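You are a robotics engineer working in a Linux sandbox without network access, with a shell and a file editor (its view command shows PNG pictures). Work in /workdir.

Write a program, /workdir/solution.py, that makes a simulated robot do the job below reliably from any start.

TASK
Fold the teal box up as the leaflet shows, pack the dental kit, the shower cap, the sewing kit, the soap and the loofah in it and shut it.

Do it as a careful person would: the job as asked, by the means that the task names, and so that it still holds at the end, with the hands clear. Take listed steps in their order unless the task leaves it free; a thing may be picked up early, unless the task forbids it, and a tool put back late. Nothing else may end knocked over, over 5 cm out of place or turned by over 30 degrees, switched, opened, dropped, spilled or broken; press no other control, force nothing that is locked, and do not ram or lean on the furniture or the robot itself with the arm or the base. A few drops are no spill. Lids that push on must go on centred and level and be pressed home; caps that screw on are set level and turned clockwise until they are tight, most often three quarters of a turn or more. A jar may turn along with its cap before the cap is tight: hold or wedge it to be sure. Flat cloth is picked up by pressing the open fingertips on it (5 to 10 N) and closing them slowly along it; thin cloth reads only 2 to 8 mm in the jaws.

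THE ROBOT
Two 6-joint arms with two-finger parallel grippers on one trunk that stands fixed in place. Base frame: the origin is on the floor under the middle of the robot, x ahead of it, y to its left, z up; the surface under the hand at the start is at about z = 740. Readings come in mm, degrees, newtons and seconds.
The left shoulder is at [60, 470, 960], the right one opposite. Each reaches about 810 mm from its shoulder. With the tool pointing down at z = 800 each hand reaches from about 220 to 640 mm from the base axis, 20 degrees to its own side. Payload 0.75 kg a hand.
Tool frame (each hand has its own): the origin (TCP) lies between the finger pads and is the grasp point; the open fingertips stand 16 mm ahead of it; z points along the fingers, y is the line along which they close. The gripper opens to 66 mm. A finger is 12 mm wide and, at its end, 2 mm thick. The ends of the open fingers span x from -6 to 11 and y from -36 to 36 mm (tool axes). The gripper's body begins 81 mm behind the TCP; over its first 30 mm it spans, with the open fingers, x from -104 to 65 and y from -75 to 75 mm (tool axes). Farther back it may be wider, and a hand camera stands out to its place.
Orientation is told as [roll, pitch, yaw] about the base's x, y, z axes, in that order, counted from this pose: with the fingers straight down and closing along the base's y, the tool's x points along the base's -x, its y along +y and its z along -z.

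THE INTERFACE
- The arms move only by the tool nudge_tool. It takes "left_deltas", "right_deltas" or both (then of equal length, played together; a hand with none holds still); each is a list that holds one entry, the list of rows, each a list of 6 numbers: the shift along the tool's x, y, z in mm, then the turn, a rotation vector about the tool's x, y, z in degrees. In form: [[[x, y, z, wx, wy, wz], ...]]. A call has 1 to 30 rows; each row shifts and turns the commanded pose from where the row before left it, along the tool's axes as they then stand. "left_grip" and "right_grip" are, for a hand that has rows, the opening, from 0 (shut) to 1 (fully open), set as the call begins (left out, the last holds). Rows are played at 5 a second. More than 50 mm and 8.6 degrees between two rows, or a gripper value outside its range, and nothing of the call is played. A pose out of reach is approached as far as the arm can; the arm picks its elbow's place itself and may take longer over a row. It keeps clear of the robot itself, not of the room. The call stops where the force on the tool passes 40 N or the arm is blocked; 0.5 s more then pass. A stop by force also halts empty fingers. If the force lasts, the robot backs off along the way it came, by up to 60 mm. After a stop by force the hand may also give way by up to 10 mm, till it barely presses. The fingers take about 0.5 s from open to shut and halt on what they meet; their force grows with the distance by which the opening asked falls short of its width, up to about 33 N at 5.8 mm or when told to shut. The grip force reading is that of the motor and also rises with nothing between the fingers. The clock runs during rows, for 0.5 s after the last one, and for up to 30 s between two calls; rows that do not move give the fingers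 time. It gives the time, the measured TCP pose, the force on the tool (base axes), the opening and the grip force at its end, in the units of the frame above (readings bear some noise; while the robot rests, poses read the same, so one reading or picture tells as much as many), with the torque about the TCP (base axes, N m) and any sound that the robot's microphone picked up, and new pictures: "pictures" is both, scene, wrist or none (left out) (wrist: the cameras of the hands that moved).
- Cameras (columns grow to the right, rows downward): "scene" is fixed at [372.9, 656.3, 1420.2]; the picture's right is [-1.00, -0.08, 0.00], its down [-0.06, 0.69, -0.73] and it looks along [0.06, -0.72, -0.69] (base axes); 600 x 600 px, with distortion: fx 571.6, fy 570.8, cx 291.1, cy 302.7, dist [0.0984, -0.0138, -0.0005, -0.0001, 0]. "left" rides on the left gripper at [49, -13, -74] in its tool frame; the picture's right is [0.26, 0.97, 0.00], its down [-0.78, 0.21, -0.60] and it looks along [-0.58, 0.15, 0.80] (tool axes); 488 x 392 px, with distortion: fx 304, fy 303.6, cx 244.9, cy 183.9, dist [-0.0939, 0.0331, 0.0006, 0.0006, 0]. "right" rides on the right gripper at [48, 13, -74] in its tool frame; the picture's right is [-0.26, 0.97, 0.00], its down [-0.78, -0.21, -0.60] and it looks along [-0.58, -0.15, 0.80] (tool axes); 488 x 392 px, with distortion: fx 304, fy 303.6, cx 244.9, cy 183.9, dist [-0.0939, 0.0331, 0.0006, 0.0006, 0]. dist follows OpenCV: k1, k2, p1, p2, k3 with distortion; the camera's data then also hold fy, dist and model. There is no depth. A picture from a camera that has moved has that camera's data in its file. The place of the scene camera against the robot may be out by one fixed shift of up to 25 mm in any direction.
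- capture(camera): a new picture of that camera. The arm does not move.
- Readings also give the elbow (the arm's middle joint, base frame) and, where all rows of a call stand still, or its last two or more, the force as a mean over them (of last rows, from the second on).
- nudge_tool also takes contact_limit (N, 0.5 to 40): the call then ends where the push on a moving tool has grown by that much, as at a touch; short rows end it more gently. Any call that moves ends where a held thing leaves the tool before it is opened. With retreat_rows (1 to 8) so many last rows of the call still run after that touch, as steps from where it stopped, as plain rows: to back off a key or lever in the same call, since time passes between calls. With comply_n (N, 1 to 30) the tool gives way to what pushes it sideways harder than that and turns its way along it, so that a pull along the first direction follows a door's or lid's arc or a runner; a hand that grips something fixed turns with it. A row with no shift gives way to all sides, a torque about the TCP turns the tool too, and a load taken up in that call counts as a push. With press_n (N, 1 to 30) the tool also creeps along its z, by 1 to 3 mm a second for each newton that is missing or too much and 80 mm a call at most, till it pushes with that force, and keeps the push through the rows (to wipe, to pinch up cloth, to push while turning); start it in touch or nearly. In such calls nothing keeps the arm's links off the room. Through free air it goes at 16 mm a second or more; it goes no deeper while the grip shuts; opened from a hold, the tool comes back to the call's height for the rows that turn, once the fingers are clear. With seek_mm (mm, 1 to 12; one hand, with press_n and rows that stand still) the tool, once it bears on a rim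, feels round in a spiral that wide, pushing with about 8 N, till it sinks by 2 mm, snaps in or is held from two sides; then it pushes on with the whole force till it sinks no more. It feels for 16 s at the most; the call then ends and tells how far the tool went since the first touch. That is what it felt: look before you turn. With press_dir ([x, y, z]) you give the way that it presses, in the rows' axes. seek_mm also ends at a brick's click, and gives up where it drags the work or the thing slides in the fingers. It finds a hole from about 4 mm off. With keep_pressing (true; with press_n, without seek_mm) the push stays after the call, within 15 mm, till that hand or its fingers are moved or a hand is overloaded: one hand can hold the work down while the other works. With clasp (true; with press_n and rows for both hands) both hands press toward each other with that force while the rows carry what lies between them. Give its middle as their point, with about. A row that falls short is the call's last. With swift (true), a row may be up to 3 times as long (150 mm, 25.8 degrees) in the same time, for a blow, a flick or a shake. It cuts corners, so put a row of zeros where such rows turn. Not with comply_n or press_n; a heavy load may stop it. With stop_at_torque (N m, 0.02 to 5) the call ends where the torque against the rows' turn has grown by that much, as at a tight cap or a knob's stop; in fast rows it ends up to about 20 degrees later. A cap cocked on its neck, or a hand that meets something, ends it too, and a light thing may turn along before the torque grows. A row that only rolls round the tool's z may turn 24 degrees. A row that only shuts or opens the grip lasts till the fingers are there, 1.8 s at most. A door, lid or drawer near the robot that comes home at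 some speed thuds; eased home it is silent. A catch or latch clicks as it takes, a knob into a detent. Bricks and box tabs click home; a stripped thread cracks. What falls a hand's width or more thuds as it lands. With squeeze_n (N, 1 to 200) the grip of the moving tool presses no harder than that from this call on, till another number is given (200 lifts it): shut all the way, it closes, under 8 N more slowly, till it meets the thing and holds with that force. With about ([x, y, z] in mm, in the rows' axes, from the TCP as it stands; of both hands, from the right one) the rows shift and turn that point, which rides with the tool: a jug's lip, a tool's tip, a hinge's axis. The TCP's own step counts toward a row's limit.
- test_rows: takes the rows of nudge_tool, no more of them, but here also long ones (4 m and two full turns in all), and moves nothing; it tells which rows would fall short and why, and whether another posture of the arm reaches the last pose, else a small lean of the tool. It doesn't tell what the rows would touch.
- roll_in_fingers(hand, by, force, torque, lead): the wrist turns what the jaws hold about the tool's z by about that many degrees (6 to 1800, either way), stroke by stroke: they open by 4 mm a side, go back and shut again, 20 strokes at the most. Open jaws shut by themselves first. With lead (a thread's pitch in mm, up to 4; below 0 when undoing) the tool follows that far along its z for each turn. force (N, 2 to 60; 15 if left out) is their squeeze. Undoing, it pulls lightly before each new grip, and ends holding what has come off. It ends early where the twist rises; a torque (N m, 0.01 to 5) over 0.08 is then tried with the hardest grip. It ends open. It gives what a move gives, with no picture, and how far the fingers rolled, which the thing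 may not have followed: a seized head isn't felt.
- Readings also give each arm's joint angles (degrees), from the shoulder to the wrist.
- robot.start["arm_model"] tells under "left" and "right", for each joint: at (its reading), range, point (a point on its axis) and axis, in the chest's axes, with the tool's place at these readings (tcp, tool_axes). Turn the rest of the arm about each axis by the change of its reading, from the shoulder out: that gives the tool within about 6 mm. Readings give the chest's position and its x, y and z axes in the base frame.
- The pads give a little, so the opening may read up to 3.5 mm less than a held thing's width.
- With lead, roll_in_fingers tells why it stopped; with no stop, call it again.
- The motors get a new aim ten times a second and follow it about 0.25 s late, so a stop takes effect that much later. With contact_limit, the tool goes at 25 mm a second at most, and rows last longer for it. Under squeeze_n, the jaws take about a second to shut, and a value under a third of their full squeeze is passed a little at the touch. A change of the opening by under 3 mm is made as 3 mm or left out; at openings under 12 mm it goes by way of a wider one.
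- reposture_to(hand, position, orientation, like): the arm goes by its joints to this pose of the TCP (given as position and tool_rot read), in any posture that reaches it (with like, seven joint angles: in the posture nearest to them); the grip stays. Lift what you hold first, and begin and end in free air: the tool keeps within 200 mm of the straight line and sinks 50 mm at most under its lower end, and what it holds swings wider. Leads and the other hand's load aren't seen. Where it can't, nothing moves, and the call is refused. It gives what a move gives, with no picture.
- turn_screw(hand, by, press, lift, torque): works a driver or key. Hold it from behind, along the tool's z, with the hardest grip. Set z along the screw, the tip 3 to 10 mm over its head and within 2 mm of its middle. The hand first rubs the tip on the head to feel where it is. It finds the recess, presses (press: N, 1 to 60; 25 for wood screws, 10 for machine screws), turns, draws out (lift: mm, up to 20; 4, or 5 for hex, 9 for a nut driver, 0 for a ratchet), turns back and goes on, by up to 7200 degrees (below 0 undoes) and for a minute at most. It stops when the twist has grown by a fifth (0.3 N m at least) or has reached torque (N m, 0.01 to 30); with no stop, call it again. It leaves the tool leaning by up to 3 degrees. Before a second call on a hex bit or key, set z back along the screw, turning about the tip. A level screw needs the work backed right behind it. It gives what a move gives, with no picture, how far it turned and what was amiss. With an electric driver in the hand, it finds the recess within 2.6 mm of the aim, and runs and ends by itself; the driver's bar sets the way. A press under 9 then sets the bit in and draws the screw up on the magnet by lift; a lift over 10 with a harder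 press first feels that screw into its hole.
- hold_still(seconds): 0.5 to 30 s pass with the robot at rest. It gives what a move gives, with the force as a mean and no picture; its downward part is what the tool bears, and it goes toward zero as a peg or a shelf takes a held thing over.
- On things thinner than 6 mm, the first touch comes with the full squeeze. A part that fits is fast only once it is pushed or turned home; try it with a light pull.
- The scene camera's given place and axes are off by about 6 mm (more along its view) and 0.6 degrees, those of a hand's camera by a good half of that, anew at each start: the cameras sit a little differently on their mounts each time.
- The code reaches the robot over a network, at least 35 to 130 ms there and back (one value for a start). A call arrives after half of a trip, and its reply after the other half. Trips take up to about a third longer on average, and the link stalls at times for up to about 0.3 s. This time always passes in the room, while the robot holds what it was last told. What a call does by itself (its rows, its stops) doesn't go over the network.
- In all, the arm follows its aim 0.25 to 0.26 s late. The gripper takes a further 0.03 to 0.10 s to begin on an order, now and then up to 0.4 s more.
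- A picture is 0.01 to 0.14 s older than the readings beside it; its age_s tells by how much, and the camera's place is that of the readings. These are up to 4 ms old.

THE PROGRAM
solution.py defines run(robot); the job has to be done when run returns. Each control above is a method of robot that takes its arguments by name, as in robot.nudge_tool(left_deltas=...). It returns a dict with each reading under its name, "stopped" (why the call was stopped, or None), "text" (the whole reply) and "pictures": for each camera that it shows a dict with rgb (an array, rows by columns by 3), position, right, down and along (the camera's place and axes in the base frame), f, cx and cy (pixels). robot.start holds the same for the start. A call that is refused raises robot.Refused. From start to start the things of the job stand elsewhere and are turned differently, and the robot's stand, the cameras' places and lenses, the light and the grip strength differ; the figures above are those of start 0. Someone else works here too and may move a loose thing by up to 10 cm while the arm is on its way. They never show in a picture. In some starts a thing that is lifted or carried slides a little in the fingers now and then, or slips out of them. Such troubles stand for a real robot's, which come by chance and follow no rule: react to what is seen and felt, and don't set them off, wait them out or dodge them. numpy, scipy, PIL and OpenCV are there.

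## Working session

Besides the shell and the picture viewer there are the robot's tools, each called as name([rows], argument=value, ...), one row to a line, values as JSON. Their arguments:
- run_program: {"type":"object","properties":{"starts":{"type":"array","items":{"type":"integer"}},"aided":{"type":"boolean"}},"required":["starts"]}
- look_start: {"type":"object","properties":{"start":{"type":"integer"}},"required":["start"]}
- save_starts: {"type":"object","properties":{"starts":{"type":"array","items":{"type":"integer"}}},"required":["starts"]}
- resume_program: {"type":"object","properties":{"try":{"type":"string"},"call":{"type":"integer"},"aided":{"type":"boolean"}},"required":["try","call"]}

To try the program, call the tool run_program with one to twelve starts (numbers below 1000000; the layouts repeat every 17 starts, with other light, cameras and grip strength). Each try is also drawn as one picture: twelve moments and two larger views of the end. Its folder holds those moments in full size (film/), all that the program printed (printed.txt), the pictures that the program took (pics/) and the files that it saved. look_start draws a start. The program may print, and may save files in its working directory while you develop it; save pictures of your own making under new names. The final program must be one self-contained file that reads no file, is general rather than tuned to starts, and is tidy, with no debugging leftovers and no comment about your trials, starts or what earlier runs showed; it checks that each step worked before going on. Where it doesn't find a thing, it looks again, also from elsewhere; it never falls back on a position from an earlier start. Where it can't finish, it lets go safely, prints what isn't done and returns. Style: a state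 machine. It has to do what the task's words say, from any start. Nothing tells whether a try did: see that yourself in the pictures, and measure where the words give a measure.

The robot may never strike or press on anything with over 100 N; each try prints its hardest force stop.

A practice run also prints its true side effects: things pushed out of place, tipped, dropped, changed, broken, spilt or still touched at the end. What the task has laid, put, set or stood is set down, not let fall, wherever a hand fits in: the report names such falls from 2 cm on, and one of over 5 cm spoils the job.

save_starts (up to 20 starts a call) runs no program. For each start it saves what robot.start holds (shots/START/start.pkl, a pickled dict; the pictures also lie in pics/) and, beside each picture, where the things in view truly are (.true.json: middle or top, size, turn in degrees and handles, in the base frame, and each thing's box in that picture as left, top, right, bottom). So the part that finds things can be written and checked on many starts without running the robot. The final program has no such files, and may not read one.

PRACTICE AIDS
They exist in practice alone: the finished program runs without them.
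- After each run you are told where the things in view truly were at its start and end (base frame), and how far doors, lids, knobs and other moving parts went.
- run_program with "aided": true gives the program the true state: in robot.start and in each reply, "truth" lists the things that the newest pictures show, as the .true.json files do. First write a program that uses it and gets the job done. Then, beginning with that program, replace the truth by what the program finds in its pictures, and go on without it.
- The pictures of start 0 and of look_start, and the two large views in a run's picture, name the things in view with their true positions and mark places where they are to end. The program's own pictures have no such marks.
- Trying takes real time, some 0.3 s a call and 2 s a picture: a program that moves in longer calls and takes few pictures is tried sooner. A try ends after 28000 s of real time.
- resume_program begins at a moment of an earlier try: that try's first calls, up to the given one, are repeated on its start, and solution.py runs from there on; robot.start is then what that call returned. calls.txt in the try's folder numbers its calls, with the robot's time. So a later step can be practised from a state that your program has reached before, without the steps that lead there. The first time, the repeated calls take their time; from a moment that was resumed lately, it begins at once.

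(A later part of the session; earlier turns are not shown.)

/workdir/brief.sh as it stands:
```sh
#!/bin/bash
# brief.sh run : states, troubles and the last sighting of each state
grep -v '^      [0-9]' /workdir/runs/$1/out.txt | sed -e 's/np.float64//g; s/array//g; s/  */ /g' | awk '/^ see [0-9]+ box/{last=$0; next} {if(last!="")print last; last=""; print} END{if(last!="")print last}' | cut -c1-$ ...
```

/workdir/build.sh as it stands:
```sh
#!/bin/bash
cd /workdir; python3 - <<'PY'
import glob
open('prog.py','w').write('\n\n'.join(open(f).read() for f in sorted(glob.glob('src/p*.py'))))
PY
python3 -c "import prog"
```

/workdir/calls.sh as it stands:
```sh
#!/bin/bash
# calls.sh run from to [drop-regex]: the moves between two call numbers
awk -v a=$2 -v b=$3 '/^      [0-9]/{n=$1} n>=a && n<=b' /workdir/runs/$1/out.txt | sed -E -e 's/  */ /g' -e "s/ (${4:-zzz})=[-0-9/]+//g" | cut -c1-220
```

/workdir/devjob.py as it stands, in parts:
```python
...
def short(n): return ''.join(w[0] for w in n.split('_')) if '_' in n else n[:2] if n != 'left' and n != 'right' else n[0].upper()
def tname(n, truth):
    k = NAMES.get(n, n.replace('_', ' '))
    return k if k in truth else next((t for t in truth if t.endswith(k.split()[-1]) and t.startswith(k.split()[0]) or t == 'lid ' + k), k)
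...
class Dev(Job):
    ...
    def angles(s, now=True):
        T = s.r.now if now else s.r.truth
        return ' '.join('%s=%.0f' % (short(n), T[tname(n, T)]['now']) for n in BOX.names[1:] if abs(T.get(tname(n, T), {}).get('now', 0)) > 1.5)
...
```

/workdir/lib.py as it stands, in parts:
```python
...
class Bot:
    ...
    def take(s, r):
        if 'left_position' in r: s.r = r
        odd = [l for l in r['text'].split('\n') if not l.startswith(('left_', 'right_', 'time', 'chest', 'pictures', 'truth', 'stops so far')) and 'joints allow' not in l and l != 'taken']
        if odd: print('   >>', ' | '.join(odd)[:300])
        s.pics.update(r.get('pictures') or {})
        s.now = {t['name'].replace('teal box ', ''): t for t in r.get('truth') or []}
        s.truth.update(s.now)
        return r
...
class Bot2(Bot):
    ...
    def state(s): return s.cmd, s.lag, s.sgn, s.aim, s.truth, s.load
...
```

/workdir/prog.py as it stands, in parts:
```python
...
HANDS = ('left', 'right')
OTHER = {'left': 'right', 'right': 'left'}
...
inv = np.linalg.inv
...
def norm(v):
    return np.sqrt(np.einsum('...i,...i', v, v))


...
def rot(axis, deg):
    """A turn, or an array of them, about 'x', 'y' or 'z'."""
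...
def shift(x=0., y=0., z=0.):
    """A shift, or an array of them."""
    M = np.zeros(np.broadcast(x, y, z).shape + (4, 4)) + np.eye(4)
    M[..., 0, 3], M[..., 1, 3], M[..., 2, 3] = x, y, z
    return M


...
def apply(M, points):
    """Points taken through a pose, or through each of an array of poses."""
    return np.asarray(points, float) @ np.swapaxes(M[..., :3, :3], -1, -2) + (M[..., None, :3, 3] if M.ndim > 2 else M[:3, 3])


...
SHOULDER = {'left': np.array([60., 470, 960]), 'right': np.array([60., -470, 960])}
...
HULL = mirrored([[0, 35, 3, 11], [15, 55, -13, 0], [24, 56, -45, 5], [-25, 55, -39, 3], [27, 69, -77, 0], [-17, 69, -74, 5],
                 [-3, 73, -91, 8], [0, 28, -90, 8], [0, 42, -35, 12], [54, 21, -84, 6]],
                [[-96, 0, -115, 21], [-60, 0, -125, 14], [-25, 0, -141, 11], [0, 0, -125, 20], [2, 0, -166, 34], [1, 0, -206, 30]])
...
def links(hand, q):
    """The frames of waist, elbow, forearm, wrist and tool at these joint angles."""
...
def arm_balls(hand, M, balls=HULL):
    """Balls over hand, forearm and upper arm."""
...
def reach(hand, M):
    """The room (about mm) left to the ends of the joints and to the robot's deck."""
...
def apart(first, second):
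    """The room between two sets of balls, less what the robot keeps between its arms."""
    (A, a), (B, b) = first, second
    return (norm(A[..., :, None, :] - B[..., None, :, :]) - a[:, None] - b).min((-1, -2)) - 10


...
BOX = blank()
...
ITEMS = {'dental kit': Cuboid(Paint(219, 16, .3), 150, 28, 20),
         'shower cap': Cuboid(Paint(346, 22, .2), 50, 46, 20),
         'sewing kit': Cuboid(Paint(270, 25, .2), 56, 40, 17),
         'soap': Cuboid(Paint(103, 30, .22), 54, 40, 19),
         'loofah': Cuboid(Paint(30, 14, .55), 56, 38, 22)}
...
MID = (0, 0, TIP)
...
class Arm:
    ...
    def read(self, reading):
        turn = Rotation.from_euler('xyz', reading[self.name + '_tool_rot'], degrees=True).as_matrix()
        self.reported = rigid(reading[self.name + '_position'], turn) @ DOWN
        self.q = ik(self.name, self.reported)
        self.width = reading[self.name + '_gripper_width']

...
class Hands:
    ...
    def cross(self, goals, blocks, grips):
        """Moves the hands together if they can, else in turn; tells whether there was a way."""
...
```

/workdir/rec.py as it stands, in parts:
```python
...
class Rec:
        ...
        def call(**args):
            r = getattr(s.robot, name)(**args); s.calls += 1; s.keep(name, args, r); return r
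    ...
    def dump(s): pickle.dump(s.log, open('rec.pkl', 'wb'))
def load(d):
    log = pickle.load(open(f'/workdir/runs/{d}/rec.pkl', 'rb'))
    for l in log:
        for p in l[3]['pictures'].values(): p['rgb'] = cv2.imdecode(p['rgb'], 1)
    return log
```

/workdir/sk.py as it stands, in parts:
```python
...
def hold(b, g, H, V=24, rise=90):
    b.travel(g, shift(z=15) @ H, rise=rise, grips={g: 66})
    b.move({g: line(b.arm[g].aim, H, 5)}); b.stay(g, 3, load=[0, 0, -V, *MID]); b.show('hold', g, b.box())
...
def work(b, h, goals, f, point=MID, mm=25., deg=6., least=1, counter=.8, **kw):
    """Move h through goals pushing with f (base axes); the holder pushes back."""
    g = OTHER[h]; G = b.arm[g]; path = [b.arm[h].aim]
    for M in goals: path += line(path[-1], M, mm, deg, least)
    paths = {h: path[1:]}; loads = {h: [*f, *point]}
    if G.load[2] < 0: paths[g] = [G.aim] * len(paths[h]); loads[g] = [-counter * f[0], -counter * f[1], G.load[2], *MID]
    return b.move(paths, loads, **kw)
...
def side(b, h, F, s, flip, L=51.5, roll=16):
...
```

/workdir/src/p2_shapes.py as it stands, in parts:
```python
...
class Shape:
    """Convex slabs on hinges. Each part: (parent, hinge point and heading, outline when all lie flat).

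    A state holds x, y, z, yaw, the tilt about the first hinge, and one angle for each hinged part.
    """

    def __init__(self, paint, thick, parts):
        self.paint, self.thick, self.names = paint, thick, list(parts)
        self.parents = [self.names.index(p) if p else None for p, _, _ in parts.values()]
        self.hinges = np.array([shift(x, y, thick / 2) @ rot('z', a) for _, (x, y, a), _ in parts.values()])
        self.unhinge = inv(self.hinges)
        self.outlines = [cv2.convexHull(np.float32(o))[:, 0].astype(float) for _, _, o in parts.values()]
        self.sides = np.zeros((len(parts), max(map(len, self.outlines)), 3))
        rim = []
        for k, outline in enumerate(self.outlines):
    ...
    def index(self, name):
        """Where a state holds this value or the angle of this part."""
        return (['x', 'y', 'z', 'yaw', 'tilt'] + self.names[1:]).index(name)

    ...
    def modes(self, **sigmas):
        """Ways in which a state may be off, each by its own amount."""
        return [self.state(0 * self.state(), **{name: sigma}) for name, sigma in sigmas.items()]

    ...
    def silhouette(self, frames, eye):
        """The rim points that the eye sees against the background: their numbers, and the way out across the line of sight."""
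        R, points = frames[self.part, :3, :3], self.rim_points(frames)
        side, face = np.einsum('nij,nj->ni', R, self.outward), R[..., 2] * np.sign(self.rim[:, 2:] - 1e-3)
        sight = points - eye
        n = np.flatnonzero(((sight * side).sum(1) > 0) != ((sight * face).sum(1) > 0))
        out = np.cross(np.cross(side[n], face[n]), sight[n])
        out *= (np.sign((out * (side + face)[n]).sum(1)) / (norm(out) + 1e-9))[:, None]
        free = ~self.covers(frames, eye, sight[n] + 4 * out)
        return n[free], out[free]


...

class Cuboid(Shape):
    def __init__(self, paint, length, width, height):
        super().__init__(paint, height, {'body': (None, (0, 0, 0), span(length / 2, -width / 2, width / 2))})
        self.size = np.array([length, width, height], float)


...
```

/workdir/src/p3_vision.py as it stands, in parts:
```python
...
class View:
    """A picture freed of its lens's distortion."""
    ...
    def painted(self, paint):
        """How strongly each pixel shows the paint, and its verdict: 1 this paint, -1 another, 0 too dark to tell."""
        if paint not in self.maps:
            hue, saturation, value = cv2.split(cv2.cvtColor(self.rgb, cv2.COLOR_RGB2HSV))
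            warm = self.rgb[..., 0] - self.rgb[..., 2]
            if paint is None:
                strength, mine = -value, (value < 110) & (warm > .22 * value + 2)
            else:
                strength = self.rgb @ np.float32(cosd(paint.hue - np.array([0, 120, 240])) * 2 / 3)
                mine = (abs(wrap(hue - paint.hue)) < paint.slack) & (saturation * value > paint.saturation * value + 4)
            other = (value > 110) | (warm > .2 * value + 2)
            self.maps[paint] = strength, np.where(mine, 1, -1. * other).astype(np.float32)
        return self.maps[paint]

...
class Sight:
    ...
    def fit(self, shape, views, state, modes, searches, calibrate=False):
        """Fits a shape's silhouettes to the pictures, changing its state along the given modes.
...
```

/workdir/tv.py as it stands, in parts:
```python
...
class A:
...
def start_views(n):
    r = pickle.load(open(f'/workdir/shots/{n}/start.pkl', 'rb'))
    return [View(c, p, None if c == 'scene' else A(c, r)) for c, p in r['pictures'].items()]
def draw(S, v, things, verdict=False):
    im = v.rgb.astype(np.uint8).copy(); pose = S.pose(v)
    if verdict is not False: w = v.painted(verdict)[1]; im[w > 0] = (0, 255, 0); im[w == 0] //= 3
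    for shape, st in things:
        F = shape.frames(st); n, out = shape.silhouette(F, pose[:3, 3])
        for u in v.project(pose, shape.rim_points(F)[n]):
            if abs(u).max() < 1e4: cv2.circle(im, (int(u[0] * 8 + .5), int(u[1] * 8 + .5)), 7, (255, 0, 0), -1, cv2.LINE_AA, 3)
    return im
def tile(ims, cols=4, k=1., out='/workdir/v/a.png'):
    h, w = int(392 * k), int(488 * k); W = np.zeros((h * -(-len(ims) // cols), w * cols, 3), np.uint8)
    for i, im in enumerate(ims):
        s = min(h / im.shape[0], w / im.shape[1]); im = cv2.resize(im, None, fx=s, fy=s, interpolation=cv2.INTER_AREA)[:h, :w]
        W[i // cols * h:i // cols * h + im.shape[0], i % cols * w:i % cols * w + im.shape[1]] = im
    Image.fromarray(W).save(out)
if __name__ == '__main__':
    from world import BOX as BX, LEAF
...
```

```bash
cd /workdir && python3 -c "
import rec
from prog import *
for d,c in (('060_start2',170),('060_start7',None)):
  L=rec.load(d)
  for l in L:
    t=[x for x in l[3]['text'].split('\n') if not x.startswith(('left_','right_','time','chest','taken'))]
    if t and 'stops so far' not in t[0]: print(d,l[0],t, l[3].get('left_joint angles'), l[3].get('right_joint angles'),l[3].get('left_position'))
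" | cut -c1-420 | head -30;  ./calls.sh 060_start2 65 73;  ./calls.sh 060_start2 76 84; ./calls.sh 060_start7 290 297 'rbe|lbe|R|L|rfe|lfe'
```

```text
060_start2 1 ["left joints allow a turn about the tool's z of: [250.0, -100.0]", "right joints allow a turn about the tool's z of: [150.0, -190.0]"] [50.2, 24.1, 0.0, 93.3, 19.3, 80.2, 74.1] [67.8, 22.0, 0.0, 75.1, 23.8, 74.3, 18.0] [258.4, 130.1, 891.1]
060_start2 6 ["left joints allow a turn about the tool's z of: [170.0, -180.0]", "right joints allow a turn about the tool's z of: [190.0, -150.0]"] [64.3, 15.4, 0.0, 121.7, -65.6, 42.0, -4.4] [76.7, 3.8, 0.0, 112.3, -47.8, 61.5, -20.3] [344.3, 160.7, 867.7]
060_start2 9 ["left joints allow a turn about the tool's z of: [40.0, -300.0]", "right joints allow a turn about the tool's z of: [270.0, -70.0]"] [-7.1, -21.9, 0.0, 131.0, 9.6, 72.1, -130.0] [78.4, 45.9, 0.0, 59.9, -34.3, 41.5, -96.7] [285.4, 466.3, 965.3]
060_start2 12 ["left joints allow a turn about the tool's z of: [40.0, -300.0]", "right joints allow a turn about the tool's z of: [270.0, -70.0]"] [38.3, 45.7, 0.0, 56.2, 4.0, 51.8, -128.6] [19.3, 3.4, 0.0, 120.0, 19.9, 35.1, -99.8] [554.3, 66.1, 885.7]
060_start2 15 ["left joints allow a turn about the tool's z of: [110.0, -230.0]", "right joints allow a turn about the tool's z of: [290.0, -50.0]"] [73.2, 14.5, 0.0, 81.0, -37.8, 103.4, -63.9] [40.7, 38.0, 0.0, 71.2, 23.5, 55.5, -120.5] [280.8, 149.0, 1058.3]
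060_start2 19 ["left joints allow a turn about the tool's z of: [160.0, -180.0]", "right joints allow a turn about the tool's z of: [210.0, -130.0]"] [33.6, 35.9, 0.0, 50.5, 23.1, 99.2, -7.1] [7.5, 39.4, 0.0, 57.7, 35.0, 110.7, -37.9] [436.2, 127.3, 1004.1]
060_start2 22 ["left joints allow a turn about the tool's z of: [140.0, -200.0]", "right joints allow a turn about the tool's z of: [280.0, -70.0]"] [31.5, 31.3, 0.0, 96.9, 4.6, 58.9, -27.5] [61.8, 49.1, 0.0, 80.6, 84.7, 22.9, -105.2] [409.4, 239.9, 801.8]
060_start2 26 ["right joints allow a turn about the tool's z of: [290.0, -60.0]"] [31.5, 31.3, 0.0, 96.9, 4.6, 58.9, -27.5] [60.9, 52.4, 0.0, 81.4, 96.5, 23.0, -117.9] [409.4, 239.9, 801.8]
060_start2 27 ["right joints allow a turn about the tool's z of: [270.0, -60.0]"] [31.5, 31.3, 0.0, 96.9, 4.6, 58.9, -27.5] [60.9, 52.5, 0.0, 81.3, 96.6, 23.1, -118.6] [409.4, 239.9, 801.8]
060_start2 29 ["left joints allow a turn about the tool's z of: [140.0, -200.0]", "right joints allow a turn about the tool's z of: [270.0, -60.0]"] [30.8, 30.1, 0.0, 98.2, 4.6, 58.8, -28.2] [60.9, 52.5, 0.0, 81.3, 96.9, 22.9, -118.9] [407.7, 247.3, 805.8]
060_start2 30 ["left joints allow a turn about the tool's z of: [140.0, -200.0]", "right joints allow a turn about the tool's z of: [270.0, -60.0]"] [30.7, 34.0, 0.0, 98.6, 5.1, 54.7, -28.9] [60.9, 52.5, 0.0, 81.3, 96.9, 22.9, -118.9] [407.2, 246.8, 774.2]
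060_start2 31 ["left joints allow a turn about the tool's z of: [140.0, -200.0]", "right joints allow a turn about the tool's z of: [270.0, -60.0]"] [31.1, 35.6, 0.0, 98.7, 5.3, 53.1, -28.9] [60.9, 52.5, 0.0, 81.3, 96.9, 22.9, -118.9] [405.2, 244.3, 762.1]
060_start2 32 ["left joints allow a turn about the tool's z of: [140.0, -200.0]", "right joints allow a turn about the tool's z of: [270.0, -60.0]"] [31.1, 35.8, 0.0, 98.8, 5.3, 53.1, -28.7] [60.9, 52.5, 0.0, 81.3, 96.9, 22.9, -118.9] [404.5, 244.7, 760.5]
060_start2 33 ["left joints allow a turn about the tool's z of: [140.0, -200.0]", "right joints allow a turn about the tool's z of: [290.0, -60.0]"] [31.6, 35.5, 0.0, 99.4, 5.9, 52.8, -28.0] [60.3, 52.5, 0.0, 81.0, 95.4, 22.5, -116.6] [400.0, 241.9, 760.7]
060_start2 34 ["left joints allow a turn about the tool's z of: [130.0, -210.0]", "right joints allow a turn about the tool's z of: [290.0, -60.0]"] [29.3, 30.9, 0.0, 109.1, 15.9, 39.7, -40.3] [60.3, 52.5, 0.0, 80.9, 95.3, 22.4, -116.6] [394.1, 242.1, 760.5]
060_start2 35 ["left joints allow a turn about the tool's z of: [110.0, -230.0]", "right joints allow a turn about the tool's z of: [290.0, -60.0]"] [27.1, 28.7, 0.0, 115.4, 30.2, 31.6, -56.5] [60.3, 52.5, 0.0, 80.9, 95.3, 22.4, -116.6] [391.0, 241.2, 760.6]
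060_start2 36 ["left joints allow a turn about the tool's z of: [140.0, -200.0]", "right joints allow a turn about the tool's z of: [290.0, -60.0]"] [30.2, 28.2, 0.0, 116.5, 25.3, 24.4, -30.2] [60.3, 52.5, 0.0, 80.9, 95.3, 22.4, -116.6] [398.5, 232.4, 760.4]
060_start2 37 ["left joints allow a turn about the tool's z of: [130.0, -210.0]", "right joints allow a turn about the tool's z of: [290.0, -60.0]"] [28.8, 22.5, 0.0, 116.7, 34.0, 35.0, -38.2] [60.3, 52.6, 0.0, 80.8, 95.9, 22.1, -117.1] [380.5, 221.2, 801.4]
060_start2 38 ["left joints allow a turn about the tool's z of: [140.0, -200.0]", "right joints allow a turn about the tool's z of: [290.0, -60.0]"] [33.8, 20.8, 0.0, 118.4, 22.6, 30.5, -31.8] [60.3, 52.6, 0.0, 80.6, 94.8, 22.3, -116.2] [370.8, 215.3, 800.8]
060_start2 39 ["left joints allow a turn about the tool's z of: [140.0, -200.0]", "right joints allow a turn about the tool's z of: [290.0, -60.0]"] [37.5, 21.3, 0.0, 118.3, 25.5, 32.0, -32.5] [60.3, 52.6, 0.0, 80.6, 94.7, 22.3, -116.4] [346.4, 192.7, 798.3]
060_start2 40 ["left joints allow a turn about the tool's z of: [130.0, -210.0]", "right joints allow a turn about the tool's z of: [290.0, -60.0]"] [35.1, 25.0, 0.0, 114.9, 35.5, 40.4, -42.0] [60.3, 52.7, 0.0, 80.5, 95.0, 22.4, -116.1] [337.0, 183.5, 793.3]
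060_start2 41 ["left joints allow a turn about the tool's z of: [120.0, -220.0]", "right joints allow a turn about the tool's z of: [290.0, -60.0]"] [32.7, 27.7, 0.0, 112.4, 39.7, 46.1, -45.7] [60.8, 52.7, 0.0, 80.7, 95.8, 22.5, -117.6] [337.5, 182.8, 790.5]
060_start2 42 ["left joints allow a turn about the tool's z of: [120.0, -220.0]", "right joints allow a turn about the tool's z of: [290.0, -60.0]"] [33.1, 28.8, 0.0, 112.1, 40.2, 45.9, -46.6] [60.8, 52.7, 0.0, 80.7, 95.8, 22.6, -117.5] [334.7, 180.2, 784.1]
060_start2 43 ["left joints allow a turn about the tool's z of: [140.0, -200.0]", "right joints allow a turn about the tool's z of: [290.0, -60.0]"] [34.9, 21.1, 0.0, 118.3, 22.2, 30.2, -31.1] [60.9, 52.6, 0.0, 80.7, 94.5, 22.6, -116.1] [366.7, 209.6, 799.3]
060_start2 44 ["left joints allow a turn about the tool's z of: [150.0, -200.0]", "right joints allow a turn about the tool's z of: [290.0, -60.0]"] [34.9, 12.6, 0.0, 116.2, 16.6, 39.7, -25.2] [60.9, 52.6, 0.0, 80.7, 94.5, 22.7, -116.4] [367.9, 211.0, 860.6]
060_start2 45 ["right joints allow a turn about the tool's z of: [290.0, -60.0]"] [34.9, 12.6, 0.0, 116.2, 16.1, 39.8, -24.6] [60.9, 52.7, 0.0, 80.7, 95.4, 23.3, -116.5] [368.3, 212.2, 860.3]
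060_start2 46 ["right joints allow a turn about the tool's z of: [270.0, -70.0]"] [34.9, 12.6, 0.0, 116.2, 16.1, 39.8, -24.6] [60.9, 44.7, 0.0, 83.7, 80.6, 23.2, -100.8] [368.3, 212.2, 860.3]
060_start2 47 ["left joints allow a turn about the tool's z of: [130.0, -210.0]", "right joints allow a turn about the tool's z of: [210.0, -130.0]"] [27.4, 1.9, 0.0, 129.6, 9.1, 46.7, -38.3] [55.0, 31.6, 0.0, 60.9, 5.3, 82.9, -39.1] [317.2, 310.8, 861.0]
060_start2 51 ["left joints allow a turn about the tool's z of: [90.0, -250.0]", "right joints allow a turn about the tool's z of: [190.0, -150.0]"] [31.5, 15.6, 0.0, 100.5, 8.1, 41.2, -78.2] [43.4, 20.3, 0.0, 69.3, -5.1, 98.1, -20.6] [463.9, 200.4, 917.8]
060_start2 54 ["right joints allow a turn about the tool's z of: [190.0, -150.0]"] [31.5, 15.6, 0.0, 100.5, 8.1, 41.2, -78.2] [37.0, 42.6, 0.0, 79.5, 10.0, 30.3, -18.4] [463.9, 200.3, 917.8]
 65 R[-4 -456 57] e[4 4 7] F[2 0 3] g0 268,188,742/44/0 R=88 rfe=-39 rbe=-39
 66 R[-8 -465 13] e[0 -5 2] F[-8 2 4] g0 268,188,742/44/0 R=88 rfe=-39 rbe=-39
 67 R[-10 -465 6] e[-2 -5 -5] F[-4 0 11] g0 268,188,742/44/0 R=88 rfe=-39 rbe=-39
 68 R[3 -472 6] e[0 18 -4] F[-13 5 18] g0 268,188,742/44/0 R=88 rfe=-39 rbe=-39
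 69 R[8 -479 6] e[5 10 -5] F[-9 8 17] g0 268,188,742/44/0 R=88 rfe=-39 rbe=-39
 70 R[3 -491 6] e[0 -2 -5] F[11 3 7] g0 268,188,742/44/0 R=88 rfe=-39 rbe=-39
 71 R[-3 -524 6] e[-6 -34 0] F[8 -1 -3] g0 268,188,742/44/0 R=88 rfe=-39 rbe=-39
 72 R[10 -485 64] e[7 5 -6] F[0 0 -5] g0 268,188,742/44/0 R=88 rfe=-39 rbe=-39
 73 L[167 -245 165] e[6 -2 1] F[-2 8 0] g66 R[61 -357 109] e[8 5 2] F[-4 0 1] g66 268,188,742/44/0 R=88 rfe=-39 rbe=-39
 see 75 board True [ 597.9 -130.7 740. -30.6] ('err', array([9.9, 0.3]), np.float64(-0.6))
 76 R[-11 -470 41] e[-3 -7 -10] F[13 -2 -5] g0 268,188,742/44/0 R=88 rfe=-39 rbe=-39
 77 R[-5 -457 18] e[4 6 7] F[-10 1 2] g0 268,188,742/44/0 R=88 rfe=-39 rbe=-39
 78 R[-9 -457 6] e[0 6 -4] F[-1 -1 6] g0 268,188,742/44/0 R=88 rfe=-39 rbe=-39
 79 R[3 -467 6] e[0 23 -5] F[-11 4 12] g0 268,188,742/44/0 R=88 rfe=-39 rbe=-39
 80 R[5 -484 6] e[2 5 -5] F[-8 6 11] g0 268,188,742/44/0 R=88 rfe=-39 rbe=-39
 81 R[3 -491 6] e[0 -1 -5] F[12 1 4] g0 268,188,742/44/0 R=88 rfe=-39 rbe=-39
 82 R[4 -517 12] e[1 -26 6] F[-5 1 1] g0 268,188,742/44/0 R=88 rfe=-39 rbe=-39
 83 R[10 -485 73] e[7 5 3] F[1 1 -4] g0 268,188,742/44/0 R=88 rfe=-39 rbe=-39
 84 L[157 -242 160] e[-4 1 -4] F[4 -13 0] g66 R[59 -356 115] e[6 6 8] F[-14 -2 0] g66 268,188,742/44/0 R=88 rfe=-39 rbe=-39
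 see 86 board True [ 603.7 -136.5 740. -30. ] ('err', array([9.7, 0.5]), np.float64(0.0))
== 86 t136 real185 move_box
 290 R[-3 1 76] e[0 1 -4] F[0 -1 -4] g30 L[-197 2 4] e[0 1 1] F[0 0 24] g0 391,86,741/-5/0 fr=17 to=61 in=39
 291 L[1 110 4] e[1 0 1] F[-2 2 12] g0 391,86,741/-5/0 fr=17 to=61 in=39
 292 L[1 112 61] e[1 2 -2] F[0 0 -5] g0 391,86,742/-5/0 fr=17 to=61 in=39
 STOP stopped in row 10 (left hand): the arm was blocked (arm near the other arm); the commanded pose is now the measured one
 293 L[-88 -37 262] e[0 0 0] F[4 -5 0] g66 391,86,742/-5/0 fr=17 to=61 in=39
Trouble: stopped in row 10 (left hand): the arm was blocked (arm near the other arm); the commanded pose is now the measured one
 294 L[-89 -36 266] e[-1 1 4] F[5 -5 0] g66 391,86,742/-5/0 fr=17 to=61 in=39
 295 L[-90 -34 290] e[-2 3 8] F[0 -1 -5] g66 391,86,742/-5/0 fr=17 to=61 in=39
 296 R[1 -84 72] e[0 -1 -4] F[3 5 2] g44 391,86,742/-5/0 fr=17 to=61 in=39
 297 R[-1 -87 96] e[-2 -4 -18] F[-1 0 -5] g44 391,86,742/-5/0 fr=17 to=61 in=39
== 297 t480 real668 reviewTraceback (most recent call last):
  File "<string>", line 8, in <module>
    if t and 'stops so far' not in t[0]: print(d,l[0],t, l[3].get('left_joint angles'), l[3].get('right_joint angles'),l[3].get('left_position'))
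                                         ~~~~~^^^^^^^^^^^^^^^^^^^^^^^^^^^^^^^^^^^^^^^^^^^^^^^^^^^^^^^^^^^^^^^^^^^^^^^^^^^^^^^^^^^^^^^^^^^^^^^^^^^
BrokenPipeError: [Errno 32] Broken pipe
```

```bash
cd /workdir && cat > odd.py <<'EOF'
import rec, sys
for d in sys.argv[1:]:
  for l in rec.load(d, False):
    t=[x for x in l[3]['text'].split('\n') if not x.startswith(('left_','right_','time','chest','taken','stops so far')) and 'joints allow' not in x]
    if t: print(d,l[0],str(t)[:330], l[3].get('left_joint angles'), l[3].get('right_joint angles'))
EOF
python3 - <<'EOF'
s=open('/workdir/rec.py').read()
s=s.replace("def load(d):","def load(d, pics=True):").replace("    for l in log:\n","    for l in log * pics:\n")
open('/workdir/rec.py','w').write(s)
EOF
python3 odd.py 060_start2 060_start7 | head -8; python3 -c "
import rec
from prog import *
from tv import A
for d,c in (('060_start2',170),('060_start7',293)):
  r=rec.load(d,False)[c][3]; P={h:A(h,r).reported for h in HANDS}
  print([reach(h,P[h]).round() for h in HANDS], apart(*[arm_balls(h,P[h]) for h in HANDS]))
  (a,ra),(b,rb)=[arm_balls(h,P[h]) for h in HANDS]; D=norm(a[:,None]-b)-ra[:,None]-rb; print(np.unravel_index(D.argmin(),D.shape), len(HULL))
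"
```

```text
060_start2 170 ['left hand out of reach, approached as far as the arm can: row 4 (row 4: joint 6 at its end (1 is at the shoulder); short by 6.0 mm and 5.0 degrees)'] [35.7, 51.6, 0.0, 60.4, -1.9, 56.7, -175.5] [67.0, 60.6, 0.0, 50.5, -5.5, 51.3, -78.1]
060_start7 293 ['stopped in row 10 (left hand): the arm was blocked (arm near the other arm); the commanded pose is now the measured one'] [51.2, 10.0, 0.0, 93.1, 31.4, 52.8, 107.7] [54.8, 48.6, 0.0, 57.1, -1.0, 72.7, -120.9]
[np.float64(-16.0), np.float64(27.0)] 75.13114079583487
(np.int64(20), np.int64(14)) 26
[np.float64(99.0), np.float64(48.0)] 6.320678008892585
(np.int64(11), np.int64(25)) 26
```

```bash
cd /workdir && cat > ov.py <<'EOF'
"""ov.py run call... : the pictures of these calls with the outline of the job saved next after them"""
import sys, glob, re, rec, devjob
from tv import *
def job_after(d, c):
    ns = sorted(int(re.findall(r'job(\d+)', f)[0]) for f in glob.glob(f'/workdir/runs/{d}/job*.pkl'))
    return pickle.load(open(f'/workdir/runs/{d}/job{next((n for n in ns if n >= c), ns[-1])}.pkl', 'rb'))
def views_at(L, c):
    r = next(l[3] for l in L[c::-1] if 'left_position' in l[3])
    return [View(k, dict(p, rgb=cv2.imdecode(p['rgb'], 1)), None if k == 'scene' else A(k, r)) for k, p in L[c][3]['pictures'].items()]
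def true_box(L, c, like):
    T = {}
    for l in L[:c + 1]: T.update({t['name'].replace('teal box ', ''): t for t in l[3].get('truth') or []})
    return BOX.state(like, **{n: T.get(devjob.tname(n, T), {}).get('now', 0) for n in BOX.names[1:]}), T
if __name__ == '__main__':
    d = sys.argv[1]; L = rec.load(d, False); ims = []
    for c in map(int, sys.argv[2:]):
        J = job_after(d, c)
        ims += [draw(J['sight'], v, [(BOX, J['box'])] + [(ITEMS[n], s) for n, s in J['items'].items()]) for v in views_at(L, c)]
    tile(ims, min(3, len(ims)), 1.3 if len(ims) < 4 else 1.1)
EOF
python3 ov.py 060_start7 198 199 200 256 257 258
```

```text
(no output)
```

View /workdir/v/a.png

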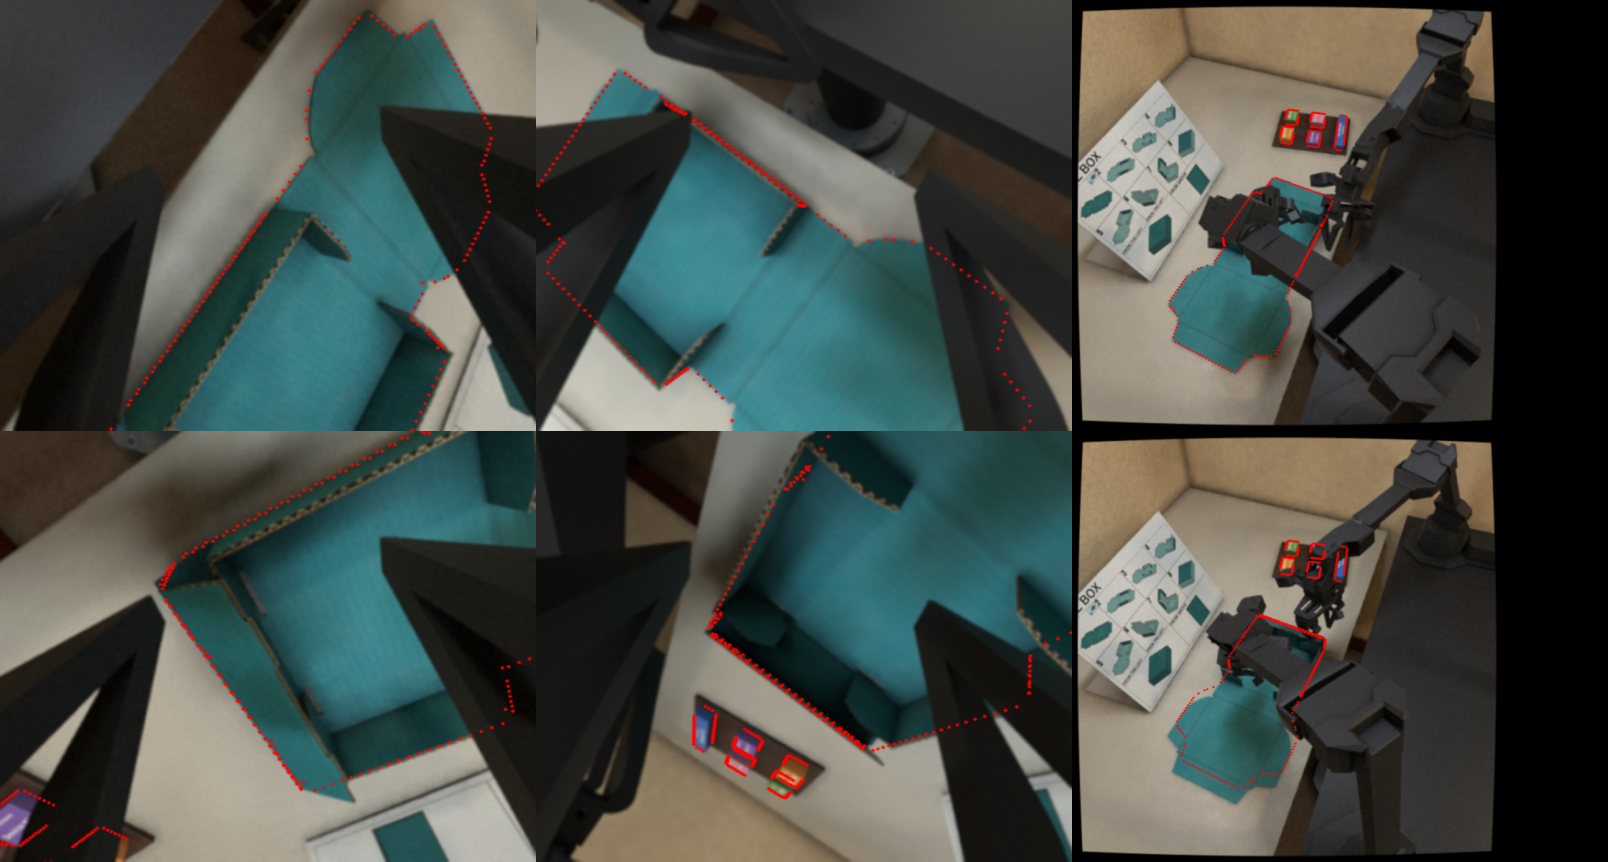

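```bash
cd /workdir && python3 -c "
import rec
from prog import *
from tv import A
np.set_printoptions(precision=2,suppress=True)
L=rec.load('060_start0',False)
for c in (72,73,78,79):
  r=L[c][3]; a=A('right',r); print(c,a.q,a.reported[:3,3], r['right_wrist_force'], r['right_gripper_width'])
print(a.reported[:3,:3])
q=A('right',L[78][3]).q
waist, elbow, fore, wrist, tool = links('right', q)
points = np.array([F[:3, 3] for F in (waist, waist, elbow, fore, fore, fore)])
axes = np.array([F[:3, k] for F, k in ((waist, 2), (waist, 1), (waist, 1), (fore, 2), (fore, 1), (tool, 2))])
J=np.cross(axes, apply(tool,MID)-points); C=J.T@(J/(np.array([90,255,250,45,70,20])*1000)[:,None]); print(C)
"; grep -h -A1 'fold' runs/060_start*/out.txt | grep -E '^ +[0-9]+ ' | grep -oE 'e\[[^]]*\]' | tr '\n' ' '
```

```text
72 [ 52.97  61.29  62.52  68.25  17.42 -82.95] [429.5 112.  760.2] [-4.6, -6.1, 5.8] 0.0
73 [ 52.98  61.48  62.27  67.59  17.24 -82.06] [430.4 112.  759.2] [-1.5, -3.2, 28.9] 0.0
78 [ 52.96  61.49  62.24  67.61  17.31 -82.21] [430.4 112.  759.2] [-1.5, -2.2, 24.4] 0.0
79 [ 56.15  61.57  62.15  68.09  18.29 -83.29] [394.1 132.6 758.8] [1.9, 1.1, 27.8] 0.0
[[-0.09 -0.98  0.16]
 [-0.62  0.18  0.76]
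 [-0.78 -0.03 -0.62]]
[[ 4.75 -2.32  0.73]
 [-2.32  1.95  0.88]
 [ 0.73  0.88  2.65]]
e[4 -2 -3] e[1 1 7] e[0 -1 2] e[6 1 3] e[2 -1 8] e[2 -3 -1] e[5 0 5] e[2 0 -2] e[0 5 0] e[2 -1 1] e[-2 0 6] e[0 -2 2] e[6 -4 2] e[0 0 1] e[1 3 1] e[0 2 3] e[2 3 -3] e[1 -2 -1] e[-3 -3 1] e[-2 -5 -5] e[4 6 4] e[-1 -3 5] e[0 0 -7] e[-2 -7 3] e[3 -1 2] e[0 -6 6] e[1 -4 -4] e[-3 -4 0] e[5 -7 -1] e[-1 -5 3] e[1 0 2] e[2 -6 4] e[2 5 7] e[-1 -4 2] e[-3 -4 3] e[-6 -4 0] e[2 0 2] e[1 3 -1] e[3 1 -1] e[1 3 0] e[1 -6 3] e[3 1 -2] e[4 -3 -3] e[-1 5 0] e[-1 0 -7] e[3 1 0] e[1 -3 2] e[-2 2 5] e[5 -4 2] 
```

```bash
cd /workdir && cat > hold.py <<'EOF'
import rec, re, sys
from prog import *
from tv import A
np.set_printoptions(precision=2,suppress=True)
for d in sys.argv[1:]:
  L=rec.load(d,False); T=open(f'runs/{d}/out.txt').read()
  S=[(int(m[1]),m[2].split()) for m in re.finditer(r'== (\d+) t\S+ real\S+ (.*)',T)]+[(len(L)-1,['end'])]
  for (a,w),(b,_) in zip(S,S[1:]):
    if w[0]!='fold': continue
    h=OTHER[w[2]]; R=[l[3] for l in L[a+1:b] if h+'_position' in l[3] and l[3][h+'_wrist_force'][2]>12 and l[3][h+'_gripper_width']<3]
    if len(R)<3: continue
    P=np.array([A(h,r).reported for r in R]); F=np.array([r[h+'_wrist_force'] for r in R]); tip=apply(P,[MID])[:,0]
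    print(d[4:],a,w[1][:12].ljust(12),'down',-P[0,2,:2],'slip %.0f'%norm(tip-tip[0]).max(),'dF %.0f'%norm((F-F[0])[:,:2]).max(),'N %.0f'%F[:,2].mean(),'r %.0f'%norm(tip[0,:2]-SHOULDER[h][:2]))
EOF
python3 hold.py 060_start7 060_start0 060_start2
```

```text
start7 23 right        down [-0.61 -0.  ] slip 2 dF 9 N 25 r 623
start7 65 left         down [-0.57  0.01] slip 1 dF 8 N 28 r 470
start7 96 right_front_ down [-0.37 -0.02] slip 0 dF 2 N 18 r 616
start7 120 left_front_e down [-0.03  0.05] slip 0 dF 3 N 25 r 405
start7 156 right_back_e down [ 0.03 -0.02] slip 1 dF 2 N 21 r 443
start7 178 left_back_ea down [ 0.03 -0.02] slip 0 dF 1 N 26 r 447
start7 200 front        down [-0.34  0.04] slip 3 dF 11 N 28 r 484
start7 231 inner        down [ 0.05 -0.04] slip 1 dF 3 N 22 r 398
start7 273 inner        down [-0.05  0.03] slip 1 dF 3 N 24 r 457
start7 302 inner        down [-0.04  0.05] slip 1 dF 1 N 25 r 458
start0 25 right        down [-0.01  0.59] slip 1 dF 13 N 24 r 565
start0 67 left         down [0.78 0.03] slip 43 dF 7 N 27 r 702
start0 97 right_front_ down [-0.4   0.03] slip 1 dF 4 N 17 r 636
start0 121 left_front_e down [-0.39 -0.03] slip 0 dF 5 N 15 r 644
start0 144 right_back_e down [-0.02  0.38] slip 1 dF 4 N 14 r 629
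start0 168 left_back_ea down [-0.03 -0.39] slip 0 dF 4 N 18 r 610
start0 201 front        down [-0.36 -0.01] slip 4 dF 9 N 22 r 510
start0 233 inner        down [-0.03 -0.02] slip 0 dF 7 N 24 r 476
start0 255 inner        down [-0.02 -0.01] slip 2 dF 8 N 21 r 466
start0 302 inner        down [-0.01 -0.02] slip 1 dF 7 N 24 r 465
start2 21 right        down [0.8  0.04] slip 11 dF 5 N 24 r 646
start2 98 left         down [-0.58 -0.03] slip 0 dF 10 N 27 r 470
start2 128 left         down [-0.57 -0.03] slip 1 dF 8 N 28 r 471
start2 158 right_front_ down [-0.02  0.31] slip 0 dF 1 N 17 r 636
start2 188 left_front_e down [-0.01 -0.01] slip 0 dF 2 N 26 r 321
start2 210 right_back_e down [-0.09  0.01] slip 0 dF 14 N 20 r 559
```

```bash
cd /workdir && python3 -c "
import rec
from prog import *
from tv import A
np.set_printoptions(precision=2,suppress=True)
for d,h,cs in (('060_start12','left',[30,31,32,33,34,35,42,43,44,45,46]),('060_start2','right',[55,56,57,58,59,60])):
  L=rec.load(d,False)
  for c in cs:
    r=L[c][3]; P=A(h,r).reported; T={t['name']:t for t in r['truth']}; b=T.get('sundries board') or T['dental kit']
    print(c,'down',-P[2,:2],'tip',apply(P,MID).round(),'F',r[h+'_wrist_force'],b['name'][:4],b['centre'],b['yaw'], 'spot',apply(inv(shift(*b['centre'])@rot('z',b['yaw'])),apply(P,MID)).round())
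"
```

```text
30 down [-0.03 -0.54] tip [482.  65. 758.] F [-5.0, 4.9, 2.7] sund [581.0, 57.0, 744.0] 133.0 spot [74. 67. 14.]
31 down [-0.03 -0.53] tip [480.  68. 751.] F [1.7, -1.4, 9.8] sund [581.0, 57.0, 744.0] 133.0 spot [77. 66.  7.]
32 down [-0.02 -0.52] tip [570.  29. 751.] F [-12.7, 6.0, 14.6] sund [607.0, 50.0, 744.0] 139.0 spot [14. 40.  7.]
33 down [-0.03 -0.52] tip [580.  30. 751.] F [-13.6, 3.0, 12.6] sund [609.0, 50.0, 744.0] 139.0 spot [ 9. 34.  7.]
34 down [-0.03 -0.52] tip [588.  38. 751.] F [-11.5, 1.3, 10.9] sund [609.0, 50.0, 744.0] 139.0 spot [ 7. 23.  7.]
35 down [-0.04 -0.53] tip [617.  64. 759.] F [-12.5, 7.5, 2.6] sund [609.0, 51.0, 744.0] 139.0 spot [  2. -15.  15.]
42 down [-0.02 -0.51] tip [510.  55. 751.] F [0.8, 0.2, 3.5] sund [609.0, 51.0, 744.0] 139.0 spot [78. 62.  7.]
43 down [-0.02 -0.5 ] tip [579.  26. 751.] F [-11.8, 7.4, 10.1] sund [657.0, 53.0, 744.0] 156.0 spot [61. 56.  7.]
44 down [-0.02 -0.5 ] tip [585.  28. 751.] F [-6.4, 1.5, 7.8] sund [657.0, 53.0, 744.0] 156.0 spot [56. 53.  7.]
45 down [-0.02 -0.51] tip [585.  28. 751.] F [4.5, -6.9, 9.2] sund [657.0, 53.0, 744.0] 156.0 spot [55. 52.  7.]
46 down [-0.03 -0.52] tip [603.  36. 768.] F [-12.2, 7.9, 2.8] sund [657.0, 53.0, 744.0] 156.0 spot [42. 37. 24.]
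55 down [0.47 0.  ] tip [526. -99. 750.] F [-7.4, -4.8, 3.3] sund [530.0, -71.0, 744.0] -25.0 spot [  8. -27.   6.]
56 down [0.48 0.  ] tip [526. -98. 749.] F [5.2, 2.7, 12.1] sund [530.0, -71.0, 744.0] -25.0 spot [  8. -26.   5.]
57 down [ 0.47 -0.03] tip [ 581. -126.  750.] F [-14.3, 1.4, 18.9] sund [546.0, -84.0, 744.0] -25.0 spot [ 50. -23.   6.]
58 down [ 0.48 -0.  ] tip [ 622. -179.  750.] F [-10.4, 1.8, 15.9] sund [585.0, -128.0, 744.0] -30.0 spot [ 58. -26.   6.]
59 down [0.48 0.01] tip [ 619. -184.  750.] F [12.7, 7.3, 6.5] sund [585.0, -129.0, 744.0] -30.0 spot [ 57. -30.   6.]
60 down [ 0.5 -0. ] tip [ 635. -209.  752.] F [-10.4, -2.6, 3.5] sund [586.0, -129.0, 744.0] -30.0 spot [ 83. -45.   8.]
```

```bash
cd /workdir
cat > ed.py <<'EOF'
def sub(f, *pairs):
    f = '/workdir/' + f; s = open(f).read()
    for a, b in zip(pairs[::2], pairs[1::2]):
        assert s.count(a) == 1, (f, s.count(a), a[:70])
        s = s.replace(a, b)
    open(f, 'w').write(s)
def block(f, start, end, new):
    f = '/workdir/' + f; s = open(f).read(); assert s.count(start) == 1, (f, s.count(start), start)
    i = s.index(start); j = s.index(end, i + 1) if end else len(s)
    open(f, 'w').write(s[:i] + new + s[j:])
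EOF
python3 - <<'EOF'
from ed import *
sub('src/p2_shapes.py',
'''        """The rim points that the eye sees against the background: their numbers, and the way out across the line of sight."""''',
'''        """The rim points at which the eye sees the paint end: their numbers, and the way out across the line of sight."""''',
'''        n = np.flatnonzero(((sight * side).sum(1) > 0) != ((sight * face).sum(1) > 0))
        out = np.cross(np.cross(side[n], face[n]), sight[n])
        out *= (np.sign((out * (side + face)[n]).sum(1)) / (norm(out) + 1e-9))[:, None]
''','''        n = np.flatnonzero((((sight * side).sum(1) > 0) | self.BARE_EDGES) != ((sight * face).sum(1) > 0))
        out = np.cross(np.cross(side[n], face[n]), sight[n])
        out *= (np.sign((out * (side if self.BARE_EDGES else side + face)[n]).sum(1)) / (norm(out) + 1e-9))[:, None]
''',
'''    A state holds x, y, z, yaw, the tilt about the first hinge, and one angle for each hinged part.
    """
''','''    A state holds x, y, z, yaw, the tilt about the first hinge, and one angle for each hinged part.
    """
    BARE_EDGES = True
''',
'''class Cuboid(Shape):
''','''class Cuboid(Shape):
    BARE_EDGES = False

''')
sub('src/p3_vision.py',
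'''            if paint is None:
''','''            coloured = saturation * value > .25 * value + 5
            if paint is None:
''',
'''other = (value > 110) | (warm > .2 * value + 2)''','''other = (value > 110) | (warm > .2 * value + 2) | coloured''')
EOF
./build.sh; cat > t8.py <<'EOF'
"""Recalibrates on the survey's views and refits the box at given calls from the true angles."""
import sys, copy
from ov import *
for d in sys.argv[1:]:
  L = rec.load(d, False); J = job_after(d, 1); n0 = J['calls']
  V = [v for c in range(n0 + 1) for v in views_at(L, c)]
  for bare in (False, True):
    Shape.BARE_EDGES = bare; S = copy.deepcopy(J['sight'])
    b, _, pts = S.fit(BOX, V, J['box'], BOX.modes(x=30, y=30, yaw=5), (7, 5, 3, 3, 3), True)
    print(d, bare, pts, b[:4], *S.errors.values())
    for c in (96, 120, 200, 231):
        K = job_after(d, c); c = K['calls']; W = [v for k in range(c - 2, c + 1) for v in views_at(L, k)]
        t, T = true_box(L, c, K['box'])
        bent = {name: 10 for name in BOX.names[1:] if abs(t[BOX.index(name)]) > 5}
        s, _, pts = S.fit(BOX, W, t, BOX.modes(x=5, y=5, yaw=2, **bent), (12, 8, 5, 3, 3))
        print('   ', c, pts, s[:2] - T['teal box']['centre'][:2], {devjob.short(n): int(round((s - t)[BOX.index(n)])) for n in bent})
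EOF
python3 t8.py 060_start7 060_start0
```

```text
060_start7 False 1295 [375.1  51.3 740.   11.9] [-0.1 -4.   7.8 -0.3 -0.   0.2  0.3 -0.1 -0.1  0.5  2.5  3.3] [ 1.2 -3.9  2.5  0.2  0.  -0.  -0.5 -0.1  0.3  1.   0.9 -0.9] [17.9  8.7 -0.2 -0.1 -0.1 -0.3]
    96 142 [-4.4  1.6] {'R': 4, 'rfe': -2, 'rbe': 0, 'L': 5, 'lfe': 0, 'lbe': -2}
    120 223 [-3.8  0.8] {'R': 3, 'rfe': 3, 'rbe': -1, 'L': 4, 'lfe': -3, 'lbe': 2}
    200 155 [-4.1  2.1] {'R': 4, 'rfe': 0, 'rbe': 1, 'L': 0, 'lfe': 0, 'lbe': 0}
    231 211 [-3.9  1.6] {'fr': -3, 'to': 7, 'R': 3, 'rfe': 2, 'rbe': 0, 'L': 5, 'lfe': 0, 'lbe': 0}
060_start7 True 1325 [373.9  50.1 740.   11.8] [-0.7 -4.4  8.1 -0.3  0.   0.2  0.1 -0.1 -0.1  0.5  2.5  3.2] [-0.5 -2.2  1.3  0.3  0.2  0.1 -0.4 -0.1  0.4  1.   0.9 -0.8] [18.8  6.8  1.3 -0.1 -0.1 -0.2]
    96 142 [-5.3  0.4] {'R': 1, 'rfe': 0, 'rbe': 0, 'L': 1, 'lfe': 1, 'lbe': 2}
    120 232 [-5.1 -0.1] {'R': 1, 'rfe': 2, 'rbe': -1, 'L': 0, 'lfe': -3, 'lbe': 0}
    200 170 [-5.2  0.9] {'R': 0, 'rfe': 0, 'rbe': -1, 'L': 0, 'lfe': 0, 'lbe': 0}
    231 245 [-4.7  0.2] {'fr': 0, 'to': 0, 'R': 1, 'rfe': 1, 'rbe': 2, 'L': 0, 'lfe': 0, 'lbe': 0}
060_start0 False 1102 [329.1   0.7 740.   -4.7] [-0.2 -1.2 -9.3  0.   0.1  0.  -0.8  0.1  0.2  1.6 -1.2 -1.2] [-2.9 -1.9  1.2 -0.1  0.1  0.1 -1.  -0.1  0.2  0.8  1.6 -1.3] [ 9.5  8.8 16.5  0.2  0.9  0.6]
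    97 212 [ 1.9 -2.8] {'R': 5, 'rfe': 2, 'rbe': 3, 'L': 5, 'lfe': 12, 'lbe': 11}
    121 124 [ 1.2 -5. ] {'R': 5, 'rfe': 0, 'rbe': 4, 'L': 7, 'lfe': 1, 'lbe': 10}
    201 310 [-0.5 -2.2] {'R': 3, 'rfe': -1, 'rbe': -1, 'L': 3, 'lfe': -4, 'lbe': 0}
    233 272 [-1.  -1.9] {'fr': -4, 'to': 8, 'in': -1, 'R': 4, 'rfe': 0, 'rbe': 6, 'L': 4, 'lfe': 0, 'lbe': 0}
060_start0 True 1149 [327.7  -0.1 740.   -4.7] [-1.  -1.3 -8.4  0.   0.2  0.1 -1.   0.1  0.1  1.6 -1.1 -1.3] [-2.5 -1.9  1.7 -0.1  0.  -0.  -0.9 -0.4  0.5  0.9  1.5 -1.1] [11.4  6.  18.5  0.1  0.9  0.7]
    97 227 [-0.3 -5.5] {'R': 1, 'rfe': -4, 'rbe': 1, 'L': 0, 'lfe': 11, 'lbe': 8}
    121 195 [ 0.4 -3.4] {'R': 1, 'rfe': 4, 'rbe': 1, 'L': -1, 'lfe': -2, 'lbe': 8}
    201 312 [-2.  -2.8] {'R': 0, 'rfe': 0, 'rbe': -2, 'L': 0, 'lfe': -1, 'lbe': 0}
    233 282 [-2.2 -3.1] {'fr': -2, 'to': 5, 'in': -4, 'R': 1, 'rfe': 3, 'rbe': 1, 'L': 1, 'lfe': -1, 'lbe': -1}
```

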